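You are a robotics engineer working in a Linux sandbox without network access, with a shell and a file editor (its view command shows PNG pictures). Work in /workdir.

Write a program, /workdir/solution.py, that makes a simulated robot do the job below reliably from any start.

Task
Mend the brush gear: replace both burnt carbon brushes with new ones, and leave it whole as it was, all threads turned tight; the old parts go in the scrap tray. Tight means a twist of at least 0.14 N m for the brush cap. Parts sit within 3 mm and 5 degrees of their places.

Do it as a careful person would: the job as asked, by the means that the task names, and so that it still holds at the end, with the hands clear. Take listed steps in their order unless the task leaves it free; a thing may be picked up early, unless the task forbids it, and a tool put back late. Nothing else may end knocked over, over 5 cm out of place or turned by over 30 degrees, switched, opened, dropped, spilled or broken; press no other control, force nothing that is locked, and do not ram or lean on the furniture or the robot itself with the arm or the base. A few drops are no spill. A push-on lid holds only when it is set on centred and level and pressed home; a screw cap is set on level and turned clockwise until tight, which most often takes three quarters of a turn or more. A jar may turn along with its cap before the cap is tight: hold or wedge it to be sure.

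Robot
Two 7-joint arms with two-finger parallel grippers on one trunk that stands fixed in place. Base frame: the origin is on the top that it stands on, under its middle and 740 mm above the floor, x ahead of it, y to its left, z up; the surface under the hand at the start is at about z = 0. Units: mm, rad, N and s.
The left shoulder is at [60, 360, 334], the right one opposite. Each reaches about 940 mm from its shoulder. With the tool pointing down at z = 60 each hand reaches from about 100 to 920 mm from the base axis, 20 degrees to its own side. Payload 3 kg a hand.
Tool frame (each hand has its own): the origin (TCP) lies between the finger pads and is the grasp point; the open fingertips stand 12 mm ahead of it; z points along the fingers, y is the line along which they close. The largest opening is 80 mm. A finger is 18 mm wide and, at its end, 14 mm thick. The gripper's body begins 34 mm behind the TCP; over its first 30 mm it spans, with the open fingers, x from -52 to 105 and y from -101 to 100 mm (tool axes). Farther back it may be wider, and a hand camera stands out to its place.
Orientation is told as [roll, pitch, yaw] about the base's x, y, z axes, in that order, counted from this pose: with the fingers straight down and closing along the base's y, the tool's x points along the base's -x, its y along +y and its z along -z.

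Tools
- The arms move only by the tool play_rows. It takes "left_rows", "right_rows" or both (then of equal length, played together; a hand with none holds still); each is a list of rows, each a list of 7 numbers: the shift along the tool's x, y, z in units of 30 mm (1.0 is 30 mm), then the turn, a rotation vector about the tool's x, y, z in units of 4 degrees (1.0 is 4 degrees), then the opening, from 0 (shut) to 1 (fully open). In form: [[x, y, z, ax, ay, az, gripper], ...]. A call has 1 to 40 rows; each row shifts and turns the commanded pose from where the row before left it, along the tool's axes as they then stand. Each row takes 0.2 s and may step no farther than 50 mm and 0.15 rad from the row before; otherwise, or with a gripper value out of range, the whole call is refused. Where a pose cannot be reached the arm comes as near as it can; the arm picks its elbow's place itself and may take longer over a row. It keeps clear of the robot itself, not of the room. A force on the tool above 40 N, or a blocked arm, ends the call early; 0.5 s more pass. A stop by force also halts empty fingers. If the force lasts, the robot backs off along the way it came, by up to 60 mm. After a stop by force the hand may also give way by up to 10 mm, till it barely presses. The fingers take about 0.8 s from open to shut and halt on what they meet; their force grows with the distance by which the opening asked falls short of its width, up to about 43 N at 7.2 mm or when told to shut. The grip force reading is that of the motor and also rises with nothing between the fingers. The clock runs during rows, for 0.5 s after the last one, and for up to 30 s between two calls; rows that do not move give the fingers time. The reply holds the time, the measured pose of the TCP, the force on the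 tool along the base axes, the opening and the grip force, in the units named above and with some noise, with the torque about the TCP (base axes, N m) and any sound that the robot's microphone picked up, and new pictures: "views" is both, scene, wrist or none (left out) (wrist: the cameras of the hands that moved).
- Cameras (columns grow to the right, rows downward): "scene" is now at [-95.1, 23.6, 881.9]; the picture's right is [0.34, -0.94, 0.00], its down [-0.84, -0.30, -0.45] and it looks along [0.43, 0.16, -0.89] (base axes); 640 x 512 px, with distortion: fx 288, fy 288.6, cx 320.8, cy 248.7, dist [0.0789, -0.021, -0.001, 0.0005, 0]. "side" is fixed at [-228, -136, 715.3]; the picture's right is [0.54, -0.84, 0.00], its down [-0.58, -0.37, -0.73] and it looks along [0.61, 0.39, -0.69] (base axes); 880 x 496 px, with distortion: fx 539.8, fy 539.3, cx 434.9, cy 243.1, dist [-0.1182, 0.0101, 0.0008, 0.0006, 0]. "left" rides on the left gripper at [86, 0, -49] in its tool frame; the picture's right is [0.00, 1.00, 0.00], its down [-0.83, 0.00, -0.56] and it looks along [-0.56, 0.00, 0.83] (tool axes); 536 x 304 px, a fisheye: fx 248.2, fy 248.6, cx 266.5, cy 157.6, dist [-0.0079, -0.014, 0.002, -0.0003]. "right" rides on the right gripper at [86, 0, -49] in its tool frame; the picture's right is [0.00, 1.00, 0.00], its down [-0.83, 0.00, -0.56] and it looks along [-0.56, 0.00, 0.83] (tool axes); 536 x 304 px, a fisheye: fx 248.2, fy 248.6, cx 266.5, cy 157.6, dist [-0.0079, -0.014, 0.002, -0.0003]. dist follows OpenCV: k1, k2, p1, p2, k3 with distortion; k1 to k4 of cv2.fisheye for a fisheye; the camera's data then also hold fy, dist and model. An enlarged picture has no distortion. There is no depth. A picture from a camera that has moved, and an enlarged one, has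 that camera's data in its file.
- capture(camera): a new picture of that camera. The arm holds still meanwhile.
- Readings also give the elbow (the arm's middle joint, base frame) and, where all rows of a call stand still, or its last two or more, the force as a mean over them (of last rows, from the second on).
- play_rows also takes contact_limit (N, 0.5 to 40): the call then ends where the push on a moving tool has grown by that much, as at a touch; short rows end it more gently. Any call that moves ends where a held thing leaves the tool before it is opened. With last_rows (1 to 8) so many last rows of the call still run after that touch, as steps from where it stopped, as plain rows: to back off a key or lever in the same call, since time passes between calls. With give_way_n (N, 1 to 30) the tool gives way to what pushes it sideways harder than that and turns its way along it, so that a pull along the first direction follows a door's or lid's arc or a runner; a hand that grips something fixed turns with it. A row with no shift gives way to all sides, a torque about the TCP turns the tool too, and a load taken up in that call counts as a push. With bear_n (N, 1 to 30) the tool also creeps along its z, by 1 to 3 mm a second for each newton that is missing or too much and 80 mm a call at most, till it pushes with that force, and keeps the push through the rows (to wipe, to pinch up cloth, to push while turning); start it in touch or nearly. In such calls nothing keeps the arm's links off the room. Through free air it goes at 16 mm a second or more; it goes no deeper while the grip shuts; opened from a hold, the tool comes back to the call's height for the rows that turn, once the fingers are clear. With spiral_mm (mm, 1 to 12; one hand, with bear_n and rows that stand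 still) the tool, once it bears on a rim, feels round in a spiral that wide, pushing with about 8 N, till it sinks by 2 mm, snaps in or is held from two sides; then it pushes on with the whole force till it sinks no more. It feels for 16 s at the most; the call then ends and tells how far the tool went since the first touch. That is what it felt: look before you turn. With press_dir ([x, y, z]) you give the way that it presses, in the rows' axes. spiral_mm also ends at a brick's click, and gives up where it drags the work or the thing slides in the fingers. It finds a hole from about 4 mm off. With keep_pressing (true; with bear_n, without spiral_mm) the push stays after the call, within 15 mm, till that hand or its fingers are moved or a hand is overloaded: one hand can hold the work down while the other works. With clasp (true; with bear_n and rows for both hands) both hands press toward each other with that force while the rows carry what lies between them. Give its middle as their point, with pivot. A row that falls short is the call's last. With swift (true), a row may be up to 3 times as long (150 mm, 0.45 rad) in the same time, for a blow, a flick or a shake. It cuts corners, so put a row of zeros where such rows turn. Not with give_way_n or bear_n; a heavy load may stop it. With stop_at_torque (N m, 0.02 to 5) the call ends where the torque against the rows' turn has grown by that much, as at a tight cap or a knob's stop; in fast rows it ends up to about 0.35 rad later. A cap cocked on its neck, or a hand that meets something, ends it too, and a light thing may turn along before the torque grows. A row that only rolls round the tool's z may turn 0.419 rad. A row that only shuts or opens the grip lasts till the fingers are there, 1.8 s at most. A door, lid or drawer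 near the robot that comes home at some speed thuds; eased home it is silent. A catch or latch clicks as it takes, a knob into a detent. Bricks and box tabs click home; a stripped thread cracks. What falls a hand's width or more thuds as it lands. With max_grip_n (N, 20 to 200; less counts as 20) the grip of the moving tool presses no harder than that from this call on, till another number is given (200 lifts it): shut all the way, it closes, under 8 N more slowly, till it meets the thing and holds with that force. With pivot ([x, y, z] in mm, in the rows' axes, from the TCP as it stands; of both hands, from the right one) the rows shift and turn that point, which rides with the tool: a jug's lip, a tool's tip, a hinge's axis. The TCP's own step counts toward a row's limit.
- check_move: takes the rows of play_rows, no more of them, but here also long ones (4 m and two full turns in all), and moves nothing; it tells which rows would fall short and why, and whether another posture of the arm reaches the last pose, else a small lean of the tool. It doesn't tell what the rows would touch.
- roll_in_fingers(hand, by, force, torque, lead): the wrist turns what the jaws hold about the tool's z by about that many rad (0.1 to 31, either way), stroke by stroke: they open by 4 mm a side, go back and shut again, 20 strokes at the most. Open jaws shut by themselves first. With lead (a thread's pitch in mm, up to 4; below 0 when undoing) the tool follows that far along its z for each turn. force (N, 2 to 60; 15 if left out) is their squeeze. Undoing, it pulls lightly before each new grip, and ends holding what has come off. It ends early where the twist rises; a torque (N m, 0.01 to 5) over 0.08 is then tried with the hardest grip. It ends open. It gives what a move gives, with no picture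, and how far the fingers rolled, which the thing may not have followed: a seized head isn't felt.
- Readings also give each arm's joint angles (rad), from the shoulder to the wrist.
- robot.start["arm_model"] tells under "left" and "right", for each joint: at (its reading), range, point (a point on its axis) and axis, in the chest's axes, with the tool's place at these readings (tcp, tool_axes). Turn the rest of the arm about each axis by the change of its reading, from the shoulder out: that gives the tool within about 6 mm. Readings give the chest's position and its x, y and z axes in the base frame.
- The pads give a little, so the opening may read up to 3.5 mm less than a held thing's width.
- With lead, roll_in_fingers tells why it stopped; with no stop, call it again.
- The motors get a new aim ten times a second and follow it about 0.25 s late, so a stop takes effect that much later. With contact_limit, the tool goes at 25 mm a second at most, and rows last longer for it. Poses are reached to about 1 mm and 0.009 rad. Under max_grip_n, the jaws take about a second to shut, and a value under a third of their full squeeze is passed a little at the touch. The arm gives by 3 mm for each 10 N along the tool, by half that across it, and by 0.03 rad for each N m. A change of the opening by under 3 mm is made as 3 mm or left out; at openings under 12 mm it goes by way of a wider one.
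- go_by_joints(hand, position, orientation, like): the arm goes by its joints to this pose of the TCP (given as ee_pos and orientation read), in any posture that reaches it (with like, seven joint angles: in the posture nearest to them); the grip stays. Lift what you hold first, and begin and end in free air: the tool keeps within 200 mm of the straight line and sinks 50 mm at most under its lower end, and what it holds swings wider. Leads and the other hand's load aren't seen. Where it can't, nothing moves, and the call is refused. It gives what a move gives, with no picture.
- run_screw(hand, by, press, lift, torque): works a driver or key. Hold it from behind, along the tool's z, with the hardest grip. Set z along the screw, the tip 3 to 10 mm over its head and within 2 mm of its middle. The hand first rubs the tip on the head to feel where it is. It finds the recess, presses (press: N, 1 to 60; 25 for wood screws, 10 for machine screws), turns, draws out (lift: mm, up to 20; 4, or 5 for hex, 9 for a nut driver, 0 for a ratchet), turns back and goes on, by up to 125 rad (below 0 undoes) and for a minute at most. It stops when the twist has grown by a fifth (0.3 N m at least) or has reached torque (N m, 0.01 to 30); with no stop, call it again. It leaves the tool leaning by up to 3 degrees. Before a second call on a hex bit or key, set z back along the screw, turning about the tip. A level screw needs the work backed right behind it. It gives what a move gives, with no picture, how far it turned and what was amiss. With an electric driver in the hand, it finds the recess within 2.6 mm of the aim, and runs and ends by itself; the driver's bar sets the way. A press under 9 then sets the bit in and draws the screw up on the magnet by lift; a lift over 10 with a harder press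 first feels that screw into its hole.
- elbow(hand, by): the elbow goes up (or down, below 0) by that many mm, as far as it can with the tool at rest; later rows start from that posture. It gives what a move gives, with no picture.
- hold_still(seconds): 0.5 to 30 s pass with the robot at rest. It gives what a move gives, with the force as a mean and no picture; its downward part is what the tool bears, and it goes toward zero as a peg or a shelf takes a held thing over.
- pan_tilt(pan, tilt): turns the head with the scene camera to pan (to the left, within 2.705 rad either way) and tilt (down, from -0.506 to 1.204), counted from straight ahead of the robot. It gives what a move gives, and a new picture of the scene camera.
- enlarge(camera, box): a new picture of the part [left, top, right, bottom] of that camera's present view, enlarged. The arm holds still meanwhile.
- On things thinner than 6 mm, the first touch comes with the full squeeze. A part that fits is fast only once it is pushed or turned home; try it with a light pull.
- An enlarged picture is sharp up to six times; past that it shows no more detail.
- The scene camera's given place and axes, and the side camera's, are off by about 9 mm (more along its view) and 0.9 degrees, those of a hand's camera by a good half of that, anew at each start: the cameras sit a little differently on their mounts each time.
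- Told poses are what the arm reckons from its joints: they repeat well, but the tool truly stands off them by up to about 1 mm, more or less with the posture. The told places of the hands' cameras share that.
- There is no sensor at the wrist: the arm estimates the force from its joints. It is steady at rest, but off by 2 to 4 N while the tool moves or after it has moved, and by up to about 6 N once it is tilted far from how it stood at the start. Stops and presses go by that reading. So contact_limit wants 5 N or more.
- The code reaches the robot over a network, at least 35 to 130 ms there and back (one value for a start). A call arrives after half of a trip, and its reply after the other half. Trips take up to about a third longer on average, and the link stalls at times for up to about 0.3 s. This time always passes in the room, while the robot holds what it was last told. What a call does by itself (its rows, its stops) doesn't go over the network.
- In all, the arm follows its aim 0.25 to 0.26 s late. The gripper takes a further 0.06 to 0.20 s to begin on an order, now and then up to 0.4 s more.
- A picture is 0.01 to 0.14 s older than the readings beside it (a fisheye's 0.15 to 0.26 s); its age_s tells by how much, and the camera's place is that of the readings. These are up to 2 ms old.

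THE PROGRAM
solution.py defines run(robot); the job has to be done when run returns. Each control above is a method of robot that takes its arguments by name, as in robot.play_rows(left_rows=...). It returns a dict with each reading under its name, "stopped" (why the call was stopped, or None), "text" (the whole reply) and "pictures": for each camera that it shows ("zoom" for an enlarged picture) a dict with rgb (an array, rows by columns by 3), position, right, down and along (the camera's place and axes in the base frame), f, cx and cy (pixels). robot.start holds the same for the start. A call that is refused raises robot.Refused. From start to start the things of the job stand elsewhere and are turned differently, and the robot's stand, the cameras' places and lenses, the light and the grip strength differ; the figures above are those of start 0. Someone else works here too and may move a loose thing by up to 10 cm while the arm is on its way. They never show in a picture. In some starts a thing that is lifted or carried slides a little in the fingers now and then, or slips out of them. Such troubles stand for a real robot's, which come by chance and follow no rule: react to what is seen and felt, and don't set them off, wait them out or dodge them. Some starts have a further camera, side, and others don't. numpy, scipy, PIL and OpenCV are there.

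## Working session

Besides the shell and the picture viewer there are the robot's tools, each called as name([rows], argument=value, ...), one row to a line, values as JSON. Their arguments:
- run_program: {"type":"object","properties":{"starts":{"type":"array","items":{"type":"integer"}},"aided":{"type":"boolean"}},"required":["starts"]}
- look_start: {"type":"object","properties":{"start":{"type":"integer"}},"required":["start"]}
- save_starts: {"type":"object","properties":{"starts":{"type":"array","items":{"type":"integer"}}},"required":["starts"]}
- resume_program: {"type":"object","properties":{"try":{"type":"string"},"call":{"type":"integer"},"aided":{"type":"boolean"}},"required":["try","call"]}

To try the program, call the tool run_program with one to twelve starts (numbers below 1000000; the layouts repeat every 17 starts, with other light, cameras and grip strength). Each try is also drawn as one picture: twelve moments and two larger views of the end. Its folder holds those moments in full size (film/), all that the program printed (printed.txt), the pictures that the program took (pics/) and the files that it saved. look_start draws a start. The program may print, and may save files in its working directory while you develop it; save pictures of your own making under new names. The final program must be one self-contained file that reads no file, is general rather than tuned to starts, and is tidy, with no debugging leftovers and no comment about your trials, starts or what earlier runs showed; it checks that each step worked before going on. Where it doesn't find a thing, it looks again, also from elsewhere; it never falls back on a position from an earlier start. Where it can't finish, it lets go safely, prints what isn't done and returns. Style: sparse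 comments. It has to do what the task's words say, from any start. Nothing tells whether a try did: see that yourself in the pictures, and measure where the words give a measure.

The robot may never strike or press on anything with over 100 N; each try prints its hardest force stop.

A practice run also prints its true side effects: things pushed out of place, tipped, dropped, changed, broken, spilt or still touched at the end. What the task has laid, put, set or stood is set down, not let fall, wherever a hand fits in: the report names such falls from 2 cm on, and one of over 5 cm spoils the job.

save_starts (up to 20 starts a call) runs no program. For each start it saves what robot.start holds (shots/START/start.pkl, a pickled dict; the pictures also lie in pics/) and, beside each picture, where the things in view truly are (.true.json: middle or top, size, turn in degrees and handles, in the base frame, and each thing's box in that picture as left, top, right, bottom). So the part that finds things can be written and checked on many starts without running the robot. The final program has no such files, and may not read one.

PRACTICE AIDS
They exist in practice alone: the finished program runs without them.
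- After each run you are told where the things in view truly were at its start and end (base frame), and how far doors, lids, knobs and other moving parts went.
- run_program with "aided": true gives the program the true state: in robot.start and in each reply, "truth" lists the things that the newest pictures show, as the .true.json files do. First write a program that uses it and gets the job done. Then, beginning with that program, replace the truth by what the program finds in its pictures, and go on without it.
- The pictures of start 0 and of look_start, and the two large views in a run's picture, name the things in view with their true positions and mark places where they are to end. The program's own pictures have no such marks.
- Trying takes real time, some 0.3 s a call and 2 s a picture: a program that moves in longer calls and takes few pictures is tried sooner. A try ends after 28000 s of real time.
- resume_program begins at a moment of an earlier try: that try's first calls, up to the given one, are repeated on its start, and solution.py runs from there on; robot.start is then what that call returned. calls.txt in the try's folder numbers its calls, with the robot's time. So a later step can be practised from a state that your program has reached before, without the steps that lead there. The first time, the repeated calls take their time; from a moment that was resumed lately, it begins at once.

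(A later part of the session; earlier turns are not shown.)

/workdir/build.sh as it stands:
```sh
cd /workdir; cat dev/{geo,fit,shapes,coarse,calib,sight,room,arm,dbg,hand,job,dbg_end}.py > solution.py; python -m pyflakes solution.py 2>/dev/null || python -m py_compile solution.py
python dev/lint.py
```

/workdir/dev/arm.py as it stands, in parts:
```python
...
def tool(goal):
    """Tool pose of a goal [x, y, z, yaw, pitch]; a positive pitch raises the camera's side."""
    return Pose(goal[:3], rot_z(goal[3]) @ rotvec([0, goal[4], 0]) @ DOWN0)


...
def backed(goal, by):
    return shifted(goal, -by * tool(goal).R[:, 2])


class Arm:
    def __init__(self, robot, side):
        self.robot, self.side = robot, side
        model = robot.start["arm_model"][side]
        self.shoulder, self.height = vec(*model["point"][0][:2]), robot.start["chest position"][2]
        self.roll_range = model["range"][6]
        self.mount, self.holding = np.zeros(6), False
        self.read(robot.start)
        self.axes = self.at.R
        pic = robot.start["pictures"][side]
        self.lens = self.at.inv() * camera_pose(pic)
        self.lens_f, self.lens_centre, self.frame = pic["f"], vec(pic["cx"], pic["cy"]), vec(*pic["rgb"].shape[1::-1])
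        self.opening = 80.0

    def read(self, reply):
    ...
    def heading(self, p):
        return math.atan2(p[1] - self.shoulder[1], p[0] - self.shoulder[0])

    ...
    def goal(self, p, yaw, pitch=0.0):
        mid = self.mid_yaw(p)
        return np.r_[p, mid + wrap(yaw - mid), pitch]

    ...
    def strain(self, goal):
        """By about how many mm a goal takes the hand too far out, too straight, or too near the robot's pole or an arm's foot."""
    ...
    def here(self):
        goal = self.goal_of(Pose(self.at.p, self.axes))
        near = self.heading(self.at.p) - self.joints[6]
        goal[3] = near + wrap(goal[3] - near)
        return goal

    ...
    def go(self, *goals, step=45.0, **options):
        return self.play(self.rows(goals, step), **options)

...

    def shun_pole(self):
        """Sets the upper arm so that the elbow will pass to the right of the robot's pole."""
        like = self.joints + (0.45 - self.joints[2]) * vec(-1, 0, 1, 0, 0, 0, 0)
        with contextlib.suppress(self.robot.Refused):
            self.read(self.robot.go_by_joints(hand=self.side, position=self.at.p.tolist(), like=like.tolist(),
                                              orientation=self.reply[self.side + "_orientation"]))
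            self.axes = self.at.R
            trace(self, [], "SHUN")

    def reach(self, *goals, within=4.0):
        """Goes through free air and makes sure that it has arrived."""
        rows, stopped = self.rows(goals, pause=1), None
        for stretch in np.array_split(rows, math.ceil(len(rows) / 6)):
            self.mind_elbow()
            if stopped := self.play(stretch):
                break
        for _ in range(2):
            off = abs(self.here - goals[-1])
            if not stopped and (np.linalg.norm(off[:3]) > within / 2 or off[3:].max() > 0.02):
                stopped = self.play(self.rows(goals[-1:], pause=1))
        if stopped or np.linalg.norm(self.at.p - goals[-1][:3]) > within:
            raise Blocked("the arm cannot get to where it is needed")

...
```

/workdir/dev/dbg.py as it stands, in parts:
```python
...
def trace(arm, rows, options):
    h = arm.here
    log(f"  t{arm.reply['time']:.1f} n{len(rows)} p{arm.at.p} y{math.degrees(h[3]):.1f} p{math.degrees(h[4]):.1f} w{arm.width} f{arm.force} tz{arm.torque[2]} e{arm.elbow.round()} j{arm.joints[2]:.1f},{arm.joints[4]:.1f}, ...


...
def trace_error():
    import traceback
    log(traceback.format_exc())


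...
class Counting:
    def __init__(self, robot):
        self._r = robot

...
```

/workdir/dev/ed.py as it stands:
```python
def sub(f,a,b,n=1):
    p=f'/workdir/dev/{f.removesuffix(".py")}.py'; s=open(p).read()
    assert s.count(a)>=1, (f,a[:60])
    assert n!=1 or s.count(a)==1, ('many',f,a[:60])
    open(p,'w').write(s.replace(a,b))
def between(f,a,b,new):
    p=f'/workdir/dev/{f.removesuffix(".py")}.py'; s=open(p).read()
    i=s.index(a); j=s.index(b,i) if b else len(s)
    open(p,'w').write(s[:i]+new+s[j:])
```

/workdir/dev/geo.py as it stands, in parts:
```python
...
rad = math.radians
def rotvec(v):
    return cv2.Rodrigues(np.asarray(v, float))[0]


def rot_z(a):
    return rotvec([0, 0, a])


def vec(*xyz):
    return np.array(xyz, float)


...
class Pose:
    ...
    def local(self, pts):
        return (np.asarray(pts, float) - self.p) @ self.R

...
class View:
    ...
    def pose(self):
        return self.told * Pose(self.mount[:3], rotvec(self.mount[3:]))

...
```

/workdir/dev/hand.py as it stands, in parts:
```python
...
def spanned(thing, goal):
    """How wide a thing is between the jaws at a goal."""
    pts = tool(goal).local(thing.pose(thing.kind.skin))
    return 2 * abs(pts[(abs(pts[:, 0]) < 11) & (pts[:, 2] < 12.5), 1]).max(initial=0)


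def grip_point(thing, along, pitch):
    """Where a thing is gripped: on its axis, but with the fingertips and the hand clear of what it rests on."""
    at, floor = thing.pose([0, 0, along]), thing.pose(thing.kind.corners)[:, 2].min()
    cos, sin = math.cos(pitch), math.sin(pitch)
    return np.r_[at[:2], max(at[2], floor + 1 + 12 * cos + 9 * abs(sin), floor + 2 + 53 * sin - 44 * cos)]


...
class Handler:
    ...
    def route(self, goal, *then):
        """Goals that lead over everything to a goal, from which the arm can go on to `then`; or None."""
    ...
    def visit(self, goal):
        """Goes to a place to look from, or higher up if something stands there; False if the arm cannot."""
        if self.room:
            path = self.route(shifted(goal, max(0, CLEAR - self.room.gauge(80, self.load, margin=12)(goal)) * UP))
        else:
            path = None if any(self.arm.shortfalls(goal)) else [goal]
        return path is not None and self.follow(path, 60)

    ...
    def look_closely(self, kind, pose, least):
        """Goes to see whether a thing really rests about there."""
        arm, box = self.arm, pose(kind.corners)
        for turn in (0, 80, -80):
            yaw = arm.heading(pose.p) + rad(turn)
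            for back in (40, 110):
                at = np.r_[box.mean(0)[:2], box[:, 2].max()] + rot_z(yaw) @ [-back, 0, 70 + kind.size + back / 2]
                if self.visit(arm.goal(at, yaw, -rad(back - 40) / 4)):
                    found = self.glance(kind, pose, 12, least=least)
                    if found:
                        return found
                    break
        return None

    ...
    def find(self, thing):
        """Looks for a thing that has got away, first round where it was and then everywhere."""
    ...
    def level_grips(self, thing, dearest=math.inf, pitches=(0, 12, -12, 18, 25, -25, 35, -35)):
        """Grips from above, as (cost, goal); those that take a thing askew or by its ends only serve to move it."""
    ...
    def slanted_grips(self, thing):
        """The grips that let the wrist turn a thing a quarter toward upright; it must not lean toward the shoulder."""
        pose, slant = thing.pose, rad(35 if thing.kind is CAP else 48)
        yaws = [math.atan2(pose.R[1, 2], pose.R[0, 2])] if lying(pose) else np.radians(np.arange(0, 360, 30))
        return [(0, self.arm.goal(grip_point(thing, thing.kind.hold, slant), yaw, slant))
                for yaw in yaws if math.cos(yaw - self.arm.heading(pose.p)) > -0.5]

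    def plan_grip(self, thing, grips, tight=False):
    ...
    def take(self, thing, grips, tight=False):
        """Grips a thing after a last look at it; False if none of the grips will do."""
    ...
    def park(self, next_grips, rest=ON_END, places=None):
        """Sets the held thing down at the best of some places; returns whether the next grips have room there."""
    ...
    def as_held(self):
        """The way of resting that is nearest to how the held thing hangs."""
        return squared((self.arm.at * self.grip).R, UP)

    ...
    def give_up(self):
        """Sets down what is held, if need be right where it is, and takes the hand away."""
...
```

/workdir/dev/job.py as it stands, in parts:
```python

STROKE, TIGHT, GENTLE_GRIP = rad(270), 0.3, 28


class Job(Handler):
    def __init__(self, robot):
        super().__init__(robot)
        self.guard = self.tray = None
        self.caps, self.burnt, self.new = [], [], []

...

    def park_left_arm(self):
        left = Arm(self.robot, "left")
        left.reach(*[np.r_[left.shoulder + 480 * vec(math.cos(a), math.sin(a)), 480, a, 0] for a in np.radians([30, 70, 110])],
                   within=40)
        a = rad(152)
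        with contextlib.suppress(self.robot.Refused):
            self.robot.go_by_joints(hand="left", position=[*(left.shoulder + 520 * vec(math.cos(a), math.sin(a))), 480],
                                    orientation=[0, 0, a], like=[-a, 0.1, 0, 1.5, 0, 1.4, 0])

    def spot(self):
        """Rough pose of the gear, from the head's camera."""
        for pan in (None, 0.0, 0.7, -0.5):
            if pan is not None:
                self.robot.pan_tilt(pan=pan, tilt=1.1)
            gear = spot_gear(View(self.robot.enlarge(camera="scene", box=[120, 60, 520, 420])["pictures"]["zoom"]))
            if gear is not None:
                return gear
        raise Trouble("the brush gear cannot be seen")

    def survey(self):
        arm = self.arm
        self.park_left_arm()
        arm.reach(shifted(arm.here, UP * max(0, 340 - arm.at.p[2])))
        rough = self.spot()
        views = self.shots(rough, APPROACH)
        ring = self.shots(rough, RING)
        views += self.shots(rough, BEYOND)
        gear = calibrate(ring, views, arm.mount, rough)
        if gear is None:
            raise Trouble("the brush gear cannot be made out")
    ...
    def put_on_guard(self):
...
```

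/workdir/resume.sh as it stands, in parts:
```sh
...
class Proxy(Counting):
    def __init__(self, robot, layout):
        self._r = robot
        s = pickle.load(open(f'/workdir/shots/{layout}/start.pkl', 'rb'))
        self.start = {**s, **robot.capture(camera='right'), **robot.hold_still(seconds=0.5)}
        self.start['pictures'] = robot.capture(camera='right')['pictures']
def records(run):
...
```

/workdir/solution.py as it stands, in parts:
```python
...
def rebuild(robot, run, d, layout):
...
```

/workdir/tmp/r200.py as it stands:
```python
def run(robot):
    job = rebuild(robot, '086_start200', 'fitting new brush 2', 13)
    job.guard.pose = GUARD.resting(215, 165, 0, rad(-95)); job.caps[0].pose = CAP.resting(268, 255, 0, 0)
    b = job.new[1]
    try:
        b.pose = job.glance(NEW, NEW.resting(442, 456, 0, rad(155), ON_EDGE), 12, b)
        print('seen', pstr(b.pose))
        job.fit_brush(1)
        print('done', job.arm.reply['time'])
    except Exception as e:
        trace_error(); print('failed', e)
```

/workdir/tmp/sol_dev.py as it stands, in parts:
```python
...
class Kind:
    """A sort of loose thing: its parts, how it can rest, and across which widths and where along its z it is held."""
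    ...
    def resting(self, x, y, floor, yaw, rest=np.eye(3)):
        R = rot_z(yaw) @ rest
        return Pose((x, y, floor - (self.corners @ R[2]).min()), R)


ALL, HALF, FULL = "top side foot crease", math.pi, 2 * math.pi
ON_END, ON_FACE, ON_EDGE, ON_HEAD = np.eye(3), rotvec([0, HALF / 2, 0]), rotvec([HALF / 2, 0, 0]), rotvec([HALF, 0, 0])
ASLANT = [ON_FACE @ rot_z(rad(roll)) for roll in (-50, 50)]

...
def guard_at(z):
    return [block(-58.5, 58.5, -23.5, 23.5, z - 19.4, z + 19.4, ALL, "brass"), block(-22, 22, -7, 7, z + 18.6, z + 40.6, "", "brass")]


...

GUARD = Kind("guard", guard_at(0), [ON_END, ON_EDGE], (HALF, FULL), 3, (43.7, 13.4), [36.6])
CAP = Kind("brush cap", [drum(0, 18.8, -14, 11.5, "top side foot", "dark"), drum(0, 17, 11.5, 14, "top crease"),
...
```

```bash
cd /workdir; grep -v "SHUN" runs/088_start200/log.txt | grep -v "^  t" | cut -c1-250 | awk 'NR<=14' ; grep -c short runs/088_start200/log.txt; grep "NOTE\|GLANCE\|LOST" runs/088_start200/log.txt | cut -c1-160 | head -20;  grep short runs/088_start200/log.txt | sed 's/row [0-9, ]* (row [0-9]*:/ /' | cut -c1-190 | sort | uniq -c | sort -k1 -n -r | head -30
```

```text
GLANCE 1 new brush [442. 456.  10.] yaw155.0 z[42. 91.  0.] -> [442.3 455.8  10. ] yaw154.1 z[44. 90.  0.] 0.63 
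NOTE grips 0
NOTE grips 826
    short [([442.0, 456.0, 16.0], 244, 35)] row 2, 3, 4, 7 (row 2: the arm is stretched; short by 12.0 mm and 0.489 rad; no clear posture reaches the last pose from here)
    short [([442.0, 456.0, 16.0], 244, 35)] row 9 (row 9: the arm is stretched; short by 23.0 mm and 0.0 rad; no clear posture reaches the last pose from here)
    short [([442.0, 456.0, 16.0], 244, 35)] row 5 (row 5: the arm is stretched; short by 23.0 mm and 0.0 rad; no clear posture reaches the last pose from here)
    short [([442.0, 456.0, 16.0], 244, 35)] row 6 (row 6: the arm is stretched; short by 24.0 mm and 0.0 rad; no clear posture reaches the last pose from here)
    short [([441.0, 452.0, 16.0], 244, 35)] row 5 (row 5: the arm is stretched; short by 18.0 mm and 0.0 rad; no clear posture reaches the last pose from here)
    short [([441.0, 452.0, 16.0], 244, 35)] row 6 (row 6: the arm is stretched; short by 18.0 mm and 0.0 rad; no clear posture reaches the last pose from here)
    short [([441.0, 452.0, 16.0], 244, 35)] row 5 (row 5: the arm is stretched; short by 18.0 mm and 0.0 rad; no clear posture reaches the last pose from here)
    short [([441.0, 452.0, 16.0], 244, 35)] row 5 (row 5: the arm is stretched; short by 18.0 mm and 0.0 rad; no clear posture reaches the last pose from here)
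    short [([444.0, 459.0, 16.0], 244, 35)] row 5 (row 5: the arm is stretched; short by 29.0 mm and 0.0 rad; no clear posture reaches the last pose from here)
    short [([444.0, 459.0, 16.0], 244, 35)] row 5 (row 5: the arm is stretched; short by 29.0 mm and 0.0 rad; no clear posture reaches the last pose from here)
    short [([444.0, 459.0, 16.0], 244, 35)] row 5 (row 5: the arm is stretched; short by 28.0 mm and 0.0 rad; no clear posture reaches the last pose from here)
320
GLANCE 1 new brush [442. 456.  10.] yaw155.0 z[42. 91.  0.] -> [442.3 455.8  10. ] yaw154.1 z[44. 90.  0.] 0.63 
NOTE grips 0
NOTE grips 826
NOTE grips 900
NOTE grips 0
NOTE grips 0
      4     short [([451.0, 475.0, 16.0], 244, 35)]   the arm is stretched; short by 50.0 mm and 0.0 rad; no clear posture reaches the last pose from here)
      4     short [([449.0, 470.0, 16.0], 244, 35)]   the arm is stretched; short by 44.0 mm and 0.0 rad; no clear posture reaches the last pose from here)
      4     short [([446.0, 463.0, 16.0], 244, 35)]   the arm is stretched; short by 34.0 mm and 0.0 rad; no clear posture reaches the last pose from here)
      4     short [([444.0, 459.0, 16.0], 229, 35)]   the arm is stretched; short by 33.0 mm and 0.0 rad; no clear posture reaches the last pose from here)
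      4     short [([442.0, 456.0, 16.0], 229, 35)]   the arm is stretched; short by 29.0 mm and 0.0 rad; no clear posture reaches the last pose from here)
      4     short [([441.0, 452.0, 16.0], 244, 35)]   the arm is stretched; short by 18.0 mm and 0.0 rad; no clear posture reaches the last pose from here)
      4     short [([441.0, 452.0, 16.0], 244, 25)]   the arm is stretched; short by 49.0 mm and 0.0 rad; no clear posture reaches the last pose from here)
      4     short [([441.0, 452.0, 16.0], 229, 35)]   the arm is stretched; short by 23.0 mm and 0.0 rad; no clear posture reaches the last pose from here)
      4     short [([439.0, 449.0, 16.0], 49, -25)]   the arm is stretched; short by 48.0 mm and 0.0 rad; no clear posture reaches the last pose from here)
      4     short [([439.0, 449.0, 16.0], 259, 35)]   the arm is stretched; short by 16.0 mm and 0.0 rad; no clear posture reaches the last pose from here)
      4     short [([439.0, 449.0, 16.0], 244, 35)]   the arm is stretched; short by 13.0 mm and 0.0 rad; no clear posture reaches the last pose from here)
      4     short [([439.0, 449.0, 16.0], 244, 25)]   the arm is stretched; short by 42.0 mm and 0.0 rad; no clear posture reaches the last pose from here)
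      4     short [([437.0, 445.0, 16.0], 244, 35)]   the arm is stretched; short by 8.0 mm and 0.0 rad; no clear posture reaches the last pose from here)
      4     short [([437.0, 445.0, 16.0], 229, 25)]   the arm is stretched; short by 41.0 mm and 0.0 rad; no clear posture reaches the last pose from here)
      3     short [([446.0, 463.0, 16.0], 259, 35)]   the arm is stretched; short by 37.0 mm and 0.0 rad; no clear posture reaches the last pose from here)
      3     short [([444.0, 459.0, 16.0], 259, 35)]   the arm is stretched; short by 32.0 mm and 0.0 rad; no clear posture reaches the last pose from here)
      3     short [([444.0, 459.0, 16.0], 244, 35)]   the arm is stretched; short by 29.0 mm and 0.0 rad; no clear posture reaches the last pose from here)
      3     short [([444.0, 459.0, 13.0], 244, 0)]   the arm is stretched; short by 101.0 mm and 0.0 rad; no clear posture reaches the last pose from here)
      3     short [([442.0, 456.0, 16.0], 259, 35)]   the arm is stretched; short by 26.0 mm and 0.0 rad; no clear posture reaches the last pose from here)
      3     short [([442.0, 456.0, 13.0], 64, 0)]   the arm is stretched; short by 97.0 mm and 0.0 rad; no clear posture reaches the last pose from here)
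      3     short [([441.0, 452.0, 16.0], 64, -25)]   the arm is stretched; short by 49.0 mm and 0.0 rad; no clear posture reaches the last pose from here)
      3     short [([441.0, 452.0, 16.0], 259, 35)]   the arm is stretched; short by 22.0 mm and 0.0 rad; no clear posture reaches the last pose from here)
      3     short [([441.0, 452.0, 13.0], 64, 0)]   the arm is stretched; short by 93.0 mm and 0.0 rad; no clear posture reaches the last pose from here)
      3     short [([441.0, 452.0, 13.0], 244, 0)]   the arm is stretched; short by 94.0 mm and 0.0 rad; no clear posture reaches the last pose from here)
      3     short [([439.0, 449.0, 16.0], 229, 25)]   the arm is stretched; short by 47.0 mm and 0.0 rad; no clear posture reaches the last pose from here)
      3     short [([437.0, 445.0, 16.0], 49, -25)]   the arm is stretched; short by 41.0 mm and 0.0 rad; no clear posture reaches the last pose from here)
      3     short [([437.0, 445.0, 16.0], 244, 25)]   the arm is stretched; short by 35.0 mm and 0.0 rad; no clear posture reaches the last pose from here)
      3     short [([437.0, 445.0, 16.0], 229, 35)]   the arm is stretched; short by 12.0 mm and 0.0 rad; no clear posture reaches the last pose from here)
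      3     short [([435.0, 441.0, 16.0], 259, 25)]   the arm is stretched; short by 33.0 mm and 0.0 rad; no clear posture reaches the last pose from here)
      2     short [([451.0, 475.0, 15.0], 244, 12)]   the arm is stretched; short by 69.0 mm and 0.0 rad; no clear posture reaches the last pose from here)
```

```bash
cd /workdir; cp -r dev dev_v2; cd dev; python - <<'E'
from ed import *
sub('shapes','''GUARD = Kind("guard", guard_at(0), [ON_END, ON_EDGE], (HALF, FULL), 3, (43.7, 13.4), [36.6])''',
'''GUARD = Kind("guard", guard_at(0), [ON_END, ON_EDGE, ON_TAB, ON_HEAD, ON_FACE], (HALF, FULL, FULL, HALF, FULL), 3,
             (43.7, 13.4), [36.6])''')
sub('shapes','''ASLANT = [ON_FACE @ rot_z(rad(roll)) for roll in (-50, 50)]''','''ASLANT, ON_TAB = [ON_FACE @ rot_z(rad(roll)) for roll in (-50, 50)], rotvec([rad(128), 0, 0])''')
sub('hand','''    """How wide a thing is between the jaws at a goal."""
    pts = tool(goal).local(thing.pose(thing.kind.skin))
''','''    """How wide a thing is between the jaws at a goal; too wide if it would reach the palm."""
    pts = tool(goal).local(thing.pose(thing.kind.skin))
    if ((abs(pts[:, 0]) < 30) & (pts[:, 2] < -36)).any():
        return 100.0
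''')
sub('hand','''        return [(0, self.arm.goal(grip_point(thing, thing.kind.hold, slant), yaw, slant))
                for yaw in yaws if math.cos(yaw - self.arm.heading(pose.p)) > -0.5]
''','''        holds = [(grip_point(thing, thing.kind.hold, slant), yaw) for yaw in yaws]
        # An overturned guard hides its tab, so it is first stood on one end.
        if thing.kind is GUARD and pose.R[2, 2] < -0.3:
            holds = [(pose([47, 0, 0]), pose.yaw), (pose([-47, 0, 0]), pose.yaw + HALF)]
        return [(0, self.arm.goal(at, yaw, slant)) for at, yaw in holds if math.cos(yaw - self.arm.heading(pose.p)) > -0.5]
''')
sub('hand','''    def __init__(self, robot):
        self.robot, self.arm = robot, Arm(robot, "right")''','''    def __init__(self, robot, side):
        self.robot, self.arm = robot, Arm(robot, side)''')
sub('hand','for back in (40, 110):','for back in (40, 110, 190):')
sub('job','''STROKE, TIGHT, GENTLE_GRIP = rad(270), 0.3, 28


class Job(Handler):
    def __init__(self, robot):
        super().__init__(robot)
        self.guard = self.tray = None
''','''STROKE, TIGHT, GENTLE_GRIP, TOO_FAR = rad(270), 0.3, 28, 885


class Helper(Handler):
    """The left hand: it waits behind the robot, and brings what the right one has seen but cannot reach."""

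    def glance(self, kind, pose, *_):
        return pose

    def way(self, goal, *then):
        return self.route(goal, *then)

    def station(self, bearing, z=480):
        return np.r_[self.arm.shoulder + 480 * vec(math.cos(rad(bearing)), math.sin(rad(bearing))), z, rad(bearing), 0]

    def swing(self, bearing):
        with contextlib.suppress(self.robot.Refused):
            self.arm.go_by_joints(self.station(bearing)[:3], [0, 0, rad(bearing)], [-rad(bearing), 0.1, 0, 1.5, 0, 1.4, 0])

    def withdraw(self):
        self.arm.reach(*map(self.station, (30, 70, 110)), within=40)
        self.swing(152)

    def bring(self, thing, room):
        self.room = copy.copy(room)
        self.room.shoulder = self.arm.shoulder
        self.swing(110)
        self.arm.reach(self.station(70), self.station(30), self.station(10, 340), within=40)
        try:
            if not self.take(thing, self.level_grips):
                return False
            self.park(None, self.as_held())
            return True
        finally:
            self.give_up()
            thing.pose, self.held = thing.pose or self.arm.at * self.grip, None
            self.withdraw()


class Job(Handler):
    def __init__(self, robot):
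        super().__init__(robot, "right")
        self.left = Helper(robot, "left")
        self.guard = self.tray = None
''')
between('job','    def park_left_arm(self):','    def spot(self):','''    def have_brought(self, thing):
        left, aside = self.left, self.arm.goal(self.room.gear([40, -120, 340]), self.arm.here[3])
        return (any(left.arm.strain(goal) < 20 for _, goal in left.level_grips(thing))
                and self.visit(aside) and left.bring(thing, self.room))

    def pick_up(self, thing):
        if math.dist(thing.pose.p[:2], self.arm.shoulder) > TOO_FAR:
            self.have_brought(thing)
        return super().pick_up(thing) or self.have_brought(thing) and super().pick_up(thing)

''')
sub('job','self.park_left_arm()','self.left.withdraw()')
between('arm','    def shun_pole(self):','    def reach(self','''    def go_by_joints(self, position, orientation, like):
        self.read(self.robot.go_by_joints(hand=self.side, position=vec(*position).tolist(), like=vec(*like).tolist(),
                                          orientation=vec(*orientation).tolist()))
        self.axes = self.at.R
        trace(self, [], "SHUN")

    def shun_pole(self):
        """Sets the upper arm so that the elbow will pass to the right of the robot's pole."""
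        like = self.joints + (0.45 - self.joints[2]) * vec(-1, 0, 1, 0, 0, 0, 0)
        with contextlib.suppress(self.robot.Refused):
            self.go_by_joints(self.at.p, self.reply[self.side + "_orientation"], like)

''')
E
grep -n "def vec" -A3 geo.py; grep -n "def yaw" -A3 geo.py; grep -n "def trace(" -A16 dbg.py | cut -c1-200; grep -n "def _stress" -A22 dbg.py | cut -c1-160
```

```text
26:def vec(*xyz):
27-    return np.array(xyz, float)
28-
29-
58:    def yaw(self):
59-        return math.atan2(self.R[1, 0], self.R[0, 0])
60-
61-
18:def trace(arm, rows, options):
19-    h = arm.here
20-    log(f"  t{arm.reply['time']:.1f} n{len(rows)} p{arm.at.p} y{math.degrees(h[3]):.1f} p{math.degrees(h[4]):.1f} w{arm.width} f{arm.force} tz{arm.torque[2]} e{arm.elbow.round()} j{arm.joints[2]:.1
21-
22-
23-def pstr(pose):
24-    return f"{pose.p} yaw{math.degrees(pose.yaw):.1f} z{(pose.R[:, 2] * 100).round()}"
25-
26-
27-NAMES = {'guard': 'brush guard', 'new brush': 'new carbon brush', 'burnt brush': 'burnt carbon brush'}
28-
29-
30-def tstr(job, kind, p):
31-    ts = [t for t in job.arm.truth if t['name'] == NAMES.get(kind.name, kind.name) and 'centre' in t]
32-    if not ts: return ''
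33-    t = min(ts, key=lambda t: np.linalg.norm(vec(*t['centre'])[:2] - p[:2]))
34-    return f"TRUE {t['centre']} yaw{t['yaw']} tilt{t['tilt']}"
133:def _stress(self, rows, **options):
134-    job = STRESS.get('job')
135-    if job and self.holding and job.held and not options and len(rows) > 3 and abs(self.here[4]) < 0.1 and abs(rows[0][5]) < 3:
136-        key = (STRESS['step'], job.held.kind.name)
137-        if key not in STRESS and _rng.random() < STRESS["p"].get(key[1], 0) / 3:
138-            STRESS[key] = 1
139-            k = _rng.integers(1, len(rows))
140-            rows = np.array(rows, float); rows[k - 1:, 6] = (self.width + 10) / 80
141-            self.holding = False
142-            _play(self, rows)
143-            self.holding = True
144-            log('NOTE TEST DROP', key, self.at.p); print('test drop', key[0], self.at.p.round())
145-            return _play(self, self.still(2))
146-    return _play(self, rows, **options)
147-
148-
149-def _tip(job, name):
150-    thing = {'screwing on cap 1': job.caps and job.caps[0], 'screwing on cap 2': job.caps and job.caps[1]}.get(name)
151-    if not thing: return
152-    real = job.slanted_grips
153-    try:
154-        if thing.kind is GUARD:
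155-            job.slanted_grips = lambda t: [(0, job.arm.goal(grip_point(t, t.kind.hold, rad(48)), t.pose.yaw + s * HALF / 2, rad(48))) for s in (-1, 1)] if u
```

```bash
cd /workdir/dev; python - <<'E'
from ed import *
between('job','    def station(self, bearing','    def withdraw','''    def station(self, bearing, radius=480, z=480):
        return np.r_[self.arm.shoulder + radius * rot_z(rad(bearing))[:2, 0], z, rad(bearing), 0]

    def swing(self, bearing):
        *at, yaw, _ = self.station(bearing, 520)
        with contextlib.suppress(self.robot.Refused):
            self.arm.go_by_joints(at, [0, 0, yaw], [-yaw, 0.1, 0, 1.5, 0, 1.4, 0])

''')
sub('job','self.station(10, 340)','self.station(10, z=340)')
E
cd ..; sed -i "s|self.start\['pictures'\] = robot.capture(camera='right')\['pictures'\]|self.start['pictures'] = {**robot.capture(camera='right')['pictures'], **robot.capture(camera='left')['pictures']}|" resume.sh; bash build.sh; bash resume.sh tmp/r200.py
```

```text
attr? 1108 job __dict__
unused: ['VERBOSE', 'TRUTH']
```

resume_program(try="085_start200", call=286)

```text
start 200: the program ran to its end; ended at 572 s after 154 calls; force stops 0; side effects: none; picture: runs/089_start200/film.png
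truly, at the start (base frame, mm): new carbon brush middle [327.0, 311.0, 23.0], turned 62.0 degrees; new carbon brush middle [430.0, 430.0, 23.0], turned 156.0 degrees; brush guard middle [290.0, 64.0, 104.0], turned -135.0 degrees; scrap top [462.0, 209.0, 4.0], turned -146.0 degrees; leaflet middle [558.0, -40.0, 133.0], turned -144.0 degrees; yellow coil middle [523.0, 460.0, 12.0], turned -116.0 degrees; blue coil middle [590.0, 534.0, 12.0], turned -150.0 degrees; blue coil middle [590.0, 392.0, 12.0], turned -139.0 degrees; scrap tray middle [462.0, 209.0, 15.0], turned -146.0 degrees; red coil middle [654.0, 463.0, 12.0], turned -155.0 degrees; hand nut middle [633.0, 315.0, 8.0], turned -135.0 degrees
truly, at the end (base frame, mm): new carbon brush middle [315.0, 89.0, 81.0], turned 45.0 degrees; new carbon brush middle [265.0, 39.0, 81.0], turned -135.0 degrees; brush cap middle [268.0, 255.0, 14.0], turned -135.0 degrees; brush cap middle [466.0, 95.0, 14.0], turned -146.0 degrees; brush guard middle [215.0, 165.0, 30.0], turned -95.0 degrees; burnt carbon brush middle [443.0, 194.0, 27.0], turned -135.0 degrees; burnt carbon brush middle [486.0, 223.0, 27.0], turned -135.0 degrees; scrap top [462.0, 209.0, 4.0], turned -146.0 degrees; scrap tray middle [462.0, 209.0, 15.0], turned -146.0 degrees; leaflet middle [558.0, -40.0, 133.0], turned -144.0 degrees
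seen [442.3 455.8  10. ] yaw154.1 z[44. 90.  0.]
done 571.5
```

```bash
cd /workdir; grep -v short runs/089_start200/log.txt | cut -c1-175 | head -48; grep -c "leant" runs/089_start200/log.txt
cat > tmp/r199.py <<'E'
def run(robot):
    job = rebuild(robot, '086_start199', 'putting the guard back', 12)
    g = job.guard
    try:
        g.pose = GUARD.resting(175, 135, 0, 0)
        job.arm.go(backed(job.arm.here, 20))
        job.find(g)
        job.put_on_guard()
        print('done', job.arm.reply['time'])
    except Exception as e:
        trace_error(); print('failed', e)
E
bash resume.sh tmp/r199.py
```

```text
GLANCE 1 new brush [442. 456.  10.] yaw155.0 z[42. 91.  0.] -> [442.3 455.8  10. ] yaw154.1 z[44. 90.  0.] 0.64 
NOTE grips 0
  t402.1 n6 p[401.  320.8 339.6] y65.0 p-15.1 w79.6 f[-1.5 -1.8  1.1] tz-0.12 e[  89. -107.  539.] j-0.9,0.6,1.1 
  t403.9 n5 p[401.5  96.9 339.2] y65.0 p-4.3 w79.6 f[-1.8  0.8  1.7] tz-0.07 e[  99. -278.  648.] j-1.3,0.1,1.0 
  t405.4 n5 p[401.    7.4 340.1] y65.0 p0.0 w79.6 f[-1.6 -0.5  0.3] tz-0.06 e[ 155. -391.  645.] j-1.1,-0.3,1.1 
  t407.7 n0 p[-118.5  847.7  480.2] y110.1 p0.1 w79.9 f[ 0.2  0.2 -0.6] tz0.09 e[ 46. 398. 658.] j-0.0,0.0,1.4 SHUN
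  t410.3 n6 p[138.7 820.8 479.7] y80.0 p0.0 w79.9 f[ 0.2 -1.8  0.1] tz0.08 e[ 80. 344. 660.] j0.2,0.1,1.4 
  t412.1 n6 p[319.2 731.8 479.6] y55.0 p0.0 w79.9 f[-0.1  0.2 -0.2] tz0.02 e[ 91. 311. 655.] j0.4,0.2,1.4 
  t414.9 n6 p[475.6 600.2 478.9] y30.0 p0.0 w79.9 f[-0.3 -0.6  1.5] tz0.02 e[ 96. 306. 654.] j0.6,0.2,1.4 
  t418.6 n6 p[532.6 444.3 338.7] y10.0 p0.0 w79.9 f[-0.6  0.3 -0.2] tz0.03 e[ 85. 320. 657.] j0.6,0.2,1.1 
NOTE grips 749
  t423.1 n6 p[455.8 454.2 339. ] y56.4 p-0.0 w36.0 f[ 1.  -0.3  0.2] tz0.07 e[ 32. 254. 642.] j0.6,0.3,1.1 
  t425.9 n5 p[442.3 455.4 220.3] y64.1 p-0.0 w36.0 f[ 0.  -0.4  0.3] tz0.12 e[ 66. 301. 655.] j0.6,0.3,0.8 
  t428.8 n5 p[442.7 456.2  61.1] y64.1 p-0.0 w36.0 f[-0.1 -0.9 -1.7] tz0.09 e[198. 408. 626.] j0.1,-0.1,0.2 
  t430.3 n4 p[442.2 456.1  43.6] y64.1 p-0.0 w36.0 f[-0.4 -0.1  0.4] tz0.22 e[215. 414. 616.] j0.1,-0.2,0.2 {'contact_limit': 12}
  t432.3 n7 p[442.2 455.9  12.7] y64.1 p-0.0 w36.0 f[ 0.3 -0.9  1. ] tz0.07 e[245. 420. 596.] j0.0,-0.2,0.1 {'contact_limit': 12}
  t433.6 n2 p[442.2 455.9  12.7] y64.1 p-0.0 w11.9 f[ 0.2 -1.   1. ] tz0.07 e[245. 420. 596.] j0.0,-0.2,0.1 {'max_grip_n': 200}
  t446.4 n3 p[441.8 455.8  24.1] y64.1 p-0.0 w11.9 f[-0.8 -0.4 -0.8] tz-0.18 e[234. 418. 604.] j0.1,-0.2,0.1 
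  t447.8 n4 p[393.6 399.4  41. ] y64.1 p-0.1 w11.9 f[ 0.8 -0.9 -0.9] tz0.05 e[202. 387. 627.] j0.0,-0.2,0.1 
  t449.0 n3 p[393.9 399.5  40.8] y64.1 p-0.1 w11.9 f[ 0.6 -1.1 -0.4] tz0.08 e[203. 388. 627.] j0.0,-0.2,0.1 
  t450.6 n5 p[395.  400.4  24.9] y64.1 p-0.1 w11.9 f[ 0.8  0.9 -0.2] tz0.07 e[223. 389. 615.] j-0.0,-0.2,0.0 {'contact_limit': 8}
  t453.3 n17 p[395.1 400.4  12.8] y64.1 p-0.1 w11.9 f[-0.2  1.1  1.8] tz-0.04 e[238. 388. 606.] j-0.0,-0.2,-0.0 {'contact_limit': 6} stopped in row 11 (left hand): the force o
  t454.3 n1 p[395.1 400.4  12.8] y64.1 p-0.1 w29.9 f[-0.3  1.1  2. ] tz-0.05 e[238. 388. 606.] j-0.0,-0.2,-0.0 
  t455.3 n2 p[394.  400.3  52.2] y64.1 p-0.1 w29.9 f[-0.2 -0.5 -0.2] tz-0.09 e[188. 385. 634.] j0.1,-0.2,0.1 
  t456.2 n1 p[394.1 400.3  52.2] y64.1 p-0.1 w47.9 f[-0.2 -0.5 -0.2] tz-0.08 e[188. 385. 634.] j0.1,-0.2,0.1 
  t459.0 n11 p[394.3 399.8 260.1] y64.1 p-0.1 w47.9 f[-0.7  0.4 -0.3] tz0.18 e[-38. 322. 643.] j0.1,0.1,0.9 
  t461.0 n6 p[464.6 570.9 449.1] y34.9 p-0.0 w47.9 f[-0.7  0.3  0.9] tz-0.11 e[ 30. 364. 659.] j-0.2,-0.1,1.3 
  t462.7 n5 p[381.8 678.6 480.9] y45.0 p-0.0 w47.9 f[ 0.6 -0.7 -1.1] tz0.09 e[ 16. 367. 658.] j-0.3,-0.1,1.4 
  t465.0 n5 p[226.4 810.5 481. ] y70.0 p-0.0 w47.9 f[ 1.  -0.8 -1.3] tz0.0 e[ 16. 379. 657.] j-0.5,-0.1,1.4 
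  t466.7 n5 p[ 61.6 811.  481.4] y90.0 p-0.0 w47.9 f[0.9 0.2 0.2] tz0.0 e[-27. 340. 648.] j-0.6,-0.3,1.5 
  t470.1 n5 p[-103.2  812.2  481.1] y110.0 p-0.0 w47.9 f[1.6 0.7 1.2] tz0.05 e[ -4. 344. 654.] j-0.7,-0.2,1.5 
  t472.6 n0 p[-398.7  603.7  479.9] y151.8 p-0.2 w47.9 f[ 0.2  1.  -1. ] tz-0.1 e[ 17. 363. 658.] j-0.4,-0.1,1.4 SHUN
NOTE grips 1005
  t479.0 n6 p[395.2 262.9 340.3] y64.4 p-8.0 w35.4 f[-1.6 -1.4  0.7] tz-0.04 e[  87. -139.  573.] j-0.8,0.5,1.1 
  t481.8 n6 p[391.9 391.4 260. ] y64.1 p-12.0 w35.4 f[-1.4 -0.9  0.5] tz-0.03 e[137. -64. 448.] j-0.7,0.6,1.2 
  t483.5 n6 p[393.  390.8  61.3] y64.1 p-12.0 w35.4 f[-0.9 -1.7  1.7] tz-0.19 e[141. -45. 363.] j-0.6,0.7,0.9 
  t484.5 n2 p[389.4 391.4  61.7] y64.1 p-12.0 w35.4 f[ 0.1 -2.1  1.8] tz-0.13 e[136. -44. 363.] j-0.6,0.7,0.9 
GLANCE 95 new brush [394. 400.  10.] yaw154.1 z[44. 90. -0.] -> [396.2 402.3  10. ] yaw153.6 z[44. 90.  0.] 0.32 
  t486.7 n4 p[391.5 394.1  43.5] y64.1 p-12.0 w35.4 f[-2.3 -1.   1.5] tz-0.12 e[144. -45. 344.] j-0.6,0.7,0.9 {'contact_limit': 12}
  t488.6 n6 p[393.8 399.9  14.9] y64.1 p-12.0 w35.4 f[-1.1 -1.   0.3] tz-0.14 e[162. -51. 305.] j-0.6,0.7,0.9 {'contact_limit': 12}
  t490.0 n2 p[393.8 399.9  14.9] y64.1 p-12.0 w11.9 f[-1.3 -1.1  0.6] tz-0.13 e[162. -51. 305.] j-0.6,0.7,0.9 {'max_grip_n': 200}
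  t492.5 n3 p[393.  400.   27.4] y64.1 p-12.0 w11.9 f[-2.5 -0.7  0.7] tz-0.3 e[158. -49. 317.] j-0.6,0.7,0.9 
  t494.4 n6 p[363.4 319.3 130.9] y68.6 p-12.0 w11.9 f[-2.6 -1.2  0.3] tz-0.26 e[ 82. -72. 486.] j-0.6,0.7,0.7 
  t495.9 n5 p[291.8 120.4 130.6] y79.7 p-12.1 w11.9 f[-1.3 -0.5  0.4] tz-0.06 e[  59. -186.  610.] j-0.7,0.7,0.4 
  t497.6 n5 p[264.4  40.3 130.3] y84.1 p-12.1 w11.9 f[-1.8 -0.6  0.9] tz-0.14 e[  79. -251.  641.] j-0.8,0.6,0.2 
  t498.9 n4 p[265.5  39.  114.9] y84.1 p-12.1 w11.9 f[-1.5 -1.   1.8] tz0.13 e[  70. -230.  633.] j-0.7,0.8,0.2 {'contact_limit': 8}
  t501.8 n17 p[266.3  41.3 103.2] y84.1 p-12.1 w11.9 f[-1.1 -2.6  1.6] tz0.06 e[  67. -215.  626.] j-0.6,0.9,0.2 {'contact_limit': 6} stopped in row 11 (right hand): the force
  t502.7 n1 p[266.   40.5 103.1] y84.1 p-12.1 w29.9 f[-0.9 -2.6  0.8] tz0.04 e[  68. -215.  627.] j-0.6,0.9,0.2 
0
```

resume_program(try="085_start199", call=464)

```text
start 199: the program ran to its end; ended at 1050 s after 240 calls; force stops 0; side effects: none; picture: runs/090_start199/film.png
truly, at the start (base frame, mm): new carbon brush middle [296.0, 248.0, 23.0], turned 165.0 degrees; new carbon brush middle [406.0, 158.0, 6.0], turned 85.0 degrees; brush guard middle [290.0, 64.0, 104.0], turned -135.0 degrees; scrap top [484.0, 214.0, 4.0], turned -146.0 degrees; leaflet middle [561.0, -9.0, 133.0], turned -127.0 degrees; yellow coil middle [523.0, 460.0, 12.0], turned -116.0 degrees; blue coil middle [590.0, 392.0, 12.0], turned -139.0 degrees; scrap tray middle [484.0, 214.0, 15.0], turned -146.0 degrees; hand nut middle [633.0, 315.0, 8.0], turned -135.0 degrees; blue coil middle [590.0, 534.0, 12.0], turned -150.0 degrees; red coil middle [654.0, 463.0, 12.0], turned -155.0 degrees
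truly, at the end (base frame, mm): new carbon brush middle [265.0, 39.0, 81.0], turned -135.0 degrees; new carbon brush middle [314.0, 88.0, 81.0], turned -135.0 degrees; brush guard middle [290.0, 64.0, 104.0], turned -135.0 degrees; burnt carbon brush middle [462.0, 200.0, 27.0], turned -135.0 degrees; burnt carbon brush middle [507.0, 228.0, 27.0], turned -135.0 degrees; scrap top [484.0, 214.0, 4.0], turned -146.0 degrees; leaflet middle [561.0, -9.0, 133.0], turned -127.0 degrees; scrap tray middle [484.0, 214.0, 15.0], turned -146.0 degrees
lost guard [175.  135.   19.4] yaw0.0 z[  0.   0. 100.] 713.4
found guard [182.3 160.3  19.4] yaw-31.1 z[  0.   0. 100.] 735.2
LOST the fingers have missed a part
lost guard [179.  156.   30.5] yaw-31.0 z[ 41.  68. -62.] 772.8
found guard [168.4 132.4  40.6] yaw-35.4 z[   0.    0. -100.] 793.3
done 1049.9
```

```bash
cd /workdir; grep -v "short\|seed" runs/090_start199/log.txt | grep -v "^  t.*[0-9] $" | cut -c1-200 | head -70
```

```text
LOST guard [175.  135.   19.4] yaw0.0 z[  0.   0. 100.]  
NOTE on seat 6.56974922069025e-05 0
FOUND guard [182.3 160.3  19.4] yaw-31.1 z[  0.   0. 100.]  
NOTE grips 65
GLANCE 29 guard [182.3 160.3  19.4] yaw-31.1 z[  0.   0. 100.] -> [180.1 156.1  30.5] yaw148.6 z[ 41.  67. -62.] 0.58 
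NOTE TURNED
NOTE grips 1
  t754.2 n0 p[304.3 104.8 200.2] y148.6 p0.1 w38.5 f[0.8 0.1 2.2] tz0.17 e[ 131. -263.  637.] j0.5,-0.1,0.7 SHUN
NOTE grips 40
GLANCE 45 guard [180.1 156.1  30.5] yaw-31.4 z[ 41.  67. -62.] -> [179.  156.   30.5] yaw149.0 z[ 41.  68. -62.] 0.75 
  t765.8 n3 p[215.3 134.   83.6] y-31.0 p0.0 w68.5 f[ 0.1 -0.9  2.1] tz-0.04 e[ 150. -191.  598.] j0.3,-0.2,0.5 {'contact_limit': 12}
  t767.8 n7 p[214.3 134.1  53.2] y-31.0 p0.0 w68.5 f[-1.5  0.5  1.1] tz0.23 e[ 135. -164.  585.] j0.1,-0.1,0.4 {'contact_limit': 12}
  t769.5 n2 p[214.3 134.1  53.3] y-31.0 p0.0 w2.6 f[-1.4 -0.2  1. ] tz0.26 e[ 135. -165.  585.] j0.1,-0.1,0.4 {'max_grip_n': 200}
NOTE LOST the fingers have missed a part
LOST guard [179.  156.   30.5] yaw-31.0 z[ 41.  68. -62.]  
NOTE on seat 0.00014952833677357182 5
FOUND guard [168.4 132.4  40.6] yaw-35.4 z[   0.    0. -100.]  
NOTE grips 1
  t831.9 n0 p[303.  104.4 200. ] y144.2 p0.2 w79.9 f[ 0.3 -0.7 -1.9] tz0.21 e[ 130. -263.  638.] j0.5,-0.1,0.7 SHUN
NOTE grips 42
GLANCE 83 guard [168.4 132.4  40.6] yaw-35.4 z[   0.    0. -100.] -> [172.  129.8  40.6] yaw144.1 z[   0.    0. -100.] 0.53 
  t838.0 n4 p[137.7 154.8  82.2] y144.1 p0.0 w71.8 f[ 1.3 -1.5 -0.7] tz0.19 e[ 150. -182.  593.] j0.5,-0.4,0.5 {'contact_limit': 12}
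  t840.0 n7 p[138.  154.4  51.4] y144.1 p0.0 w71.8 f[ 1.8 -0.3 -0.1] tz0.2 e[ 158. -164.  576.] j0.4,-0.5,0.4 {'contact_limit': 12}
  t842.2 n2 p[138.  154.4  51.5] y144.1 p0.0 w46.6 f[ 1.8 -0.4  0.1] tz0.2 e[ 158. -164.  576.] j0.4,-0.5,0.4 {'max_grip_n': 200}
  t851.8 n4 p[250.5 185.   63.8] y64.1 p-0.0 w46.6 f[-0.1 -2.7 -0.8] tz0.18 e[ 159. -151.  565.] j0.1,-0.1,0.5 {'contact_limit': 8}
  t854.5 n17 p[250.5 185.3  52. ] y64.1 p-0.0 w46.6 f[ 0.1 -1.7  2. ] tz0.17 e[ 162. -145.  558.] j0.1,-0.2,0.5 {'contact_limit': 6} stopped in row 10 (right hand): the force on the tool changed by as
NOTE grips 1
GLANCE 101 guard [232.  148.   40.6] yaw-115.9 z[  -0.   -0. -100.] -> [234.7 149.8  40.6] yaw65.3 z[   0.   -0. -100.] 0.69 
  t862.3 n3 p[263.5 212.7  60.9] y65.3 p48.0 w71.8 f[-1.2 -0.8  1.7] tz0.27 e[188. -61. 369.] j0.2,-0.1,1.9 {'contact_limit': 12}
  t864.2 n7 p[255.1 192.9  41.4] y65.3 p48.0 w71.8 f[-1.3 -1.   1.5] tz0.23 e[191. -68. 398.] j0.2,-0.1,1.8 {'contact_limit': 12}
  t866.5 n2 p[254.2 192.5  40.7] y65.3 p48.0 w46.6 f[-1.7 -1.2 -0.5] tz0.26 e[191. -68. 399.] j0.2,-0.1,1.8 {'max_grip_n': 200}
  t899.9 n4 p[214.1 147.9 118.1] y185.3 p-41.9 w46.6 f[ 1.5 -1.1  1.1] tz0.2 e[ 204. -184.  568.] j0.4,0.5,1.1 {'contact_limit': 8}
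  t903.1 n17 p[214.2 148.8 103.9] y185.3 p-41.9 w46.6 f[-0.1 -1.   0.1] tz-0.01 e[ 206. -177.  562.] j0.3,0.5,1.1 {'contact_limit': 6} stopped in row 13 (right hand): the force on the tool changed by 
NOTE grips 1
  t910.7 n0 p[304.1 103.8 199.3] y185.2 p-0.1 w64.8 f[ 1.3 -1.3 -0.8] tz0.05 e[ 129. -262.  638.] j0.4,-0.1,0.7 SHUN
NOTE grips 83
GLANCE 140 guard [214.  148.   58.5] yaw-111.8 z[-100.   -9.   -0.] -> [214.6 147.3  58.5] yaw-175.8 z[-100.   -7.    0.] 0.67 
NOTE grips 82
GLANCE 144 guard [214.6 147.3  58.5] yaw-175.8 z[-100.   -7.    0.] -> [213.7 146.1  58.5] yaw-174.4 z[-100.  -10.    0.] 0.53 
  t923.0 n4 p[214.1 145.8 138.6] y185.6 p-0.0 w71.8 f[ 0.3 -1.  -1.3] tz0.05 e[ 140. -218.  617.] j0.4,-0.2,0.6 {'contact_limit': 12}
  t924.8 n6 p[213.2 146.1 109.5] y185.6 p-0.0 w71.8 f[ 1.  -2.8  1.9] tz0.14 e[ 152. -203.  605.] j0.4,-0.2,0.5 {'contact_limit': 12}
  t926.6 n2 p[213.2 146.2 109.6] y185.6 p-0.0 w46.6 f[ 0.6 -2.6  2.1] tz0.14 e[ 152. -203.  605.] j0.4,-0.2,0.5 {'max_grip_n': 200}
  t938.2 n5 p[213.7 148.6 121.8] y65.6 p-0.3 w46.6 f[ 2.4 -1.8  1.2] tz0.09 e[ 119. -199.  612.] j0.1,-0.1,0.5 {'contact_limit': 8}
  t941.2 n17 p[213.8 149.2 109.5] y65.6 p-0.3 w46.6 f[ 1.3 -0.8  2.7] tz0.18 e[ 123. -192.  607.] j0.1,-0.1,0.5 {'contact_limit': 6} stopped in row 12 (right hand): the force on the tool changed by as
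NOTE grips 1
GLANCE 163 guard [214.  148.   58.5] yaw155.1 z[41. 91.  0.] -> [213.1 146.6  58.5] yaw-114.6 z[-42. -91.   0.] 0.71 
NOTE grips 0
NOTE grips 79
GLANCE 167 guard [213.1 146.6  58.5] yaw-114.6 z[-42. -91.   0.] -> [213.5 146.8  58.5] yaw63.4 z[45. 89.  0.] 0.67 
  t955.2 n3 p[213.5 146.7 139. ] y63.4 p0.0 w71.8 f[ 1.9  0.7 -0.6] tz0.3 e[ 127. -214.  618.] j0.3,-0.1,0.6 {'contact_limit': 12}
  t957.1 n7 p[213.4 146.6 108.7] y63.4 p0.0 w71.8 f[-0.7 -1.8  1.9] tz0.15 e[ 138. -197.  606.] j0.3,-0.2,0.5 {'contact_limit': 12}
  t959.0 n2 p[213.4 146.5 108.7] y63.4 p0.0 w47.0 f[-0.9 -1.7  2. ] tz0.14 e[ 138. -197.  606.] j0.3,-0.2,0.5 {'max_grip_n': 200}
  t965.9 n4 p[213.7 148.5 120.8] y63.4 p0.2 w47.0 f[-0.5  0.1  0.3] tz0.19 e[ 134. -203.  611.] j0.3,-0.2,0.6 {'contact_limit': 8}
  t968.7 n17 p[213.7 148.5 108.7] y63.4 p0.2 w47.0 f[ 0.3 -3.1  1.2] tz0.2 e[ 138. -196.  605.] j0.3,-0.2,0.5 {'contact_limit': 6} stopped in row 11 (right hand): the force on the tool changed by as m
NOTE grips 1
GLANCE 183 guard [214.  148.   58.5] yaw173.0 z[45. 89.  0.] -> [209.1 150.2  58.5] yaw64.8 z[43. 91.  0.] 0.69 
NOTE grips 1
GLANCE 186 guard [209.1 150.2  58.5] yaw64.8 z[43. 91.  0.] -> [209.1 150.5  58.5] yaw64.0 z[44. 90.  0.] 0.72 
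  t979.5 n4 p[235.2 203.   78.7] y64.0 p48.0 w37.7 f[0.7 0.8 2.3] tz0.1 e[189. -72. 417.] j0.3,-0.1,1.8 {'contact_limit': 12}
  t981.2 n6 p[224.5 183.8  58.8] y64.0 p48.0 w37.7 f[-1.3  0.  -0.3] tz0.27 e[192. -79. 435.] j0.3,-0.1,1.7 {'contact_limit': 12}
  t982.6 n2 p[224.4 183.8  58.8] y64.0 p48.0 w13.7 f[-1.1  0.2 -0.4] tz0.25 e[192. -79. 435.] j0.3,-0.1,1.7 {'max_grip_n': 200}
  t1000.6 n4 p[232.  166.   67.5] y244.0 p-42.1 w13.7 f[-1.2  0.7  1.4] tz0.13 e[190. -99. 481.] j0.2,-0.1,1.5 {'contact_limit': 8}
  t1003.4 n16 p[232.2 166.4  55.3] y244.0 p-42.1 w13.7 f[0.3 1.  1.2] tz0.18 e[192. -96. 474.] j0.2,-0.1,1.5 {'contact_limit': 6} stopped in row 11 (right hand): the force on the tool changed by as mu
NOTE grips 41
GLANCE 215 guard [232.  166.   19.4] yaw-116.0 z[ -0.   0. 100.] -> [231.6 164.8  19.4] yaw63.9 z[  0.   0. 100.] 0.76 
  t1020.7 n3 p[232.  164.8  86.5] y-26.1 p0.0 w67.7 f[ 0.3 -1.6  0.2] tz0.14 e[  11. -134.  564.] j-0.7,0.7,0.6 {'contact_limit': 12}
  t1022.7 n7 p[231.1 165.5  55.4] y-26.1 p0.0 w67.7 f[-0.1 -1.2 -0.7] tz0.18 e[   8. -116.  545.] j-0.7,0.8,0.6 {'contact_limit': 12}
  t1024.1 n2 p[231.2 165.4  55.3] y-26.1 p0.0 w43.3 f[-0.2 -1.5 -0.5] tz0.23 e[   8. -116.  545.] j-0.7,0.8,0.6 {'max_grip_n': 200}
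GRIP 228 guard [-0.6 -0.  35.9] -> [-0.  -0.3  0.2] -0.0 0.75 0.69  [289.8  62.2 147.5] yaw44.8 z[  0.  -0. 100.] 
  t1039.4 n7 p[289.9  61.7 140.4] y134.9 p0.0 w43.3 f[ 0.6 -2.4  0.3] tz0.12 e[ 118. -249.  636.] j-0.0,0.0,0.5 {'contact_limit': 8}
```

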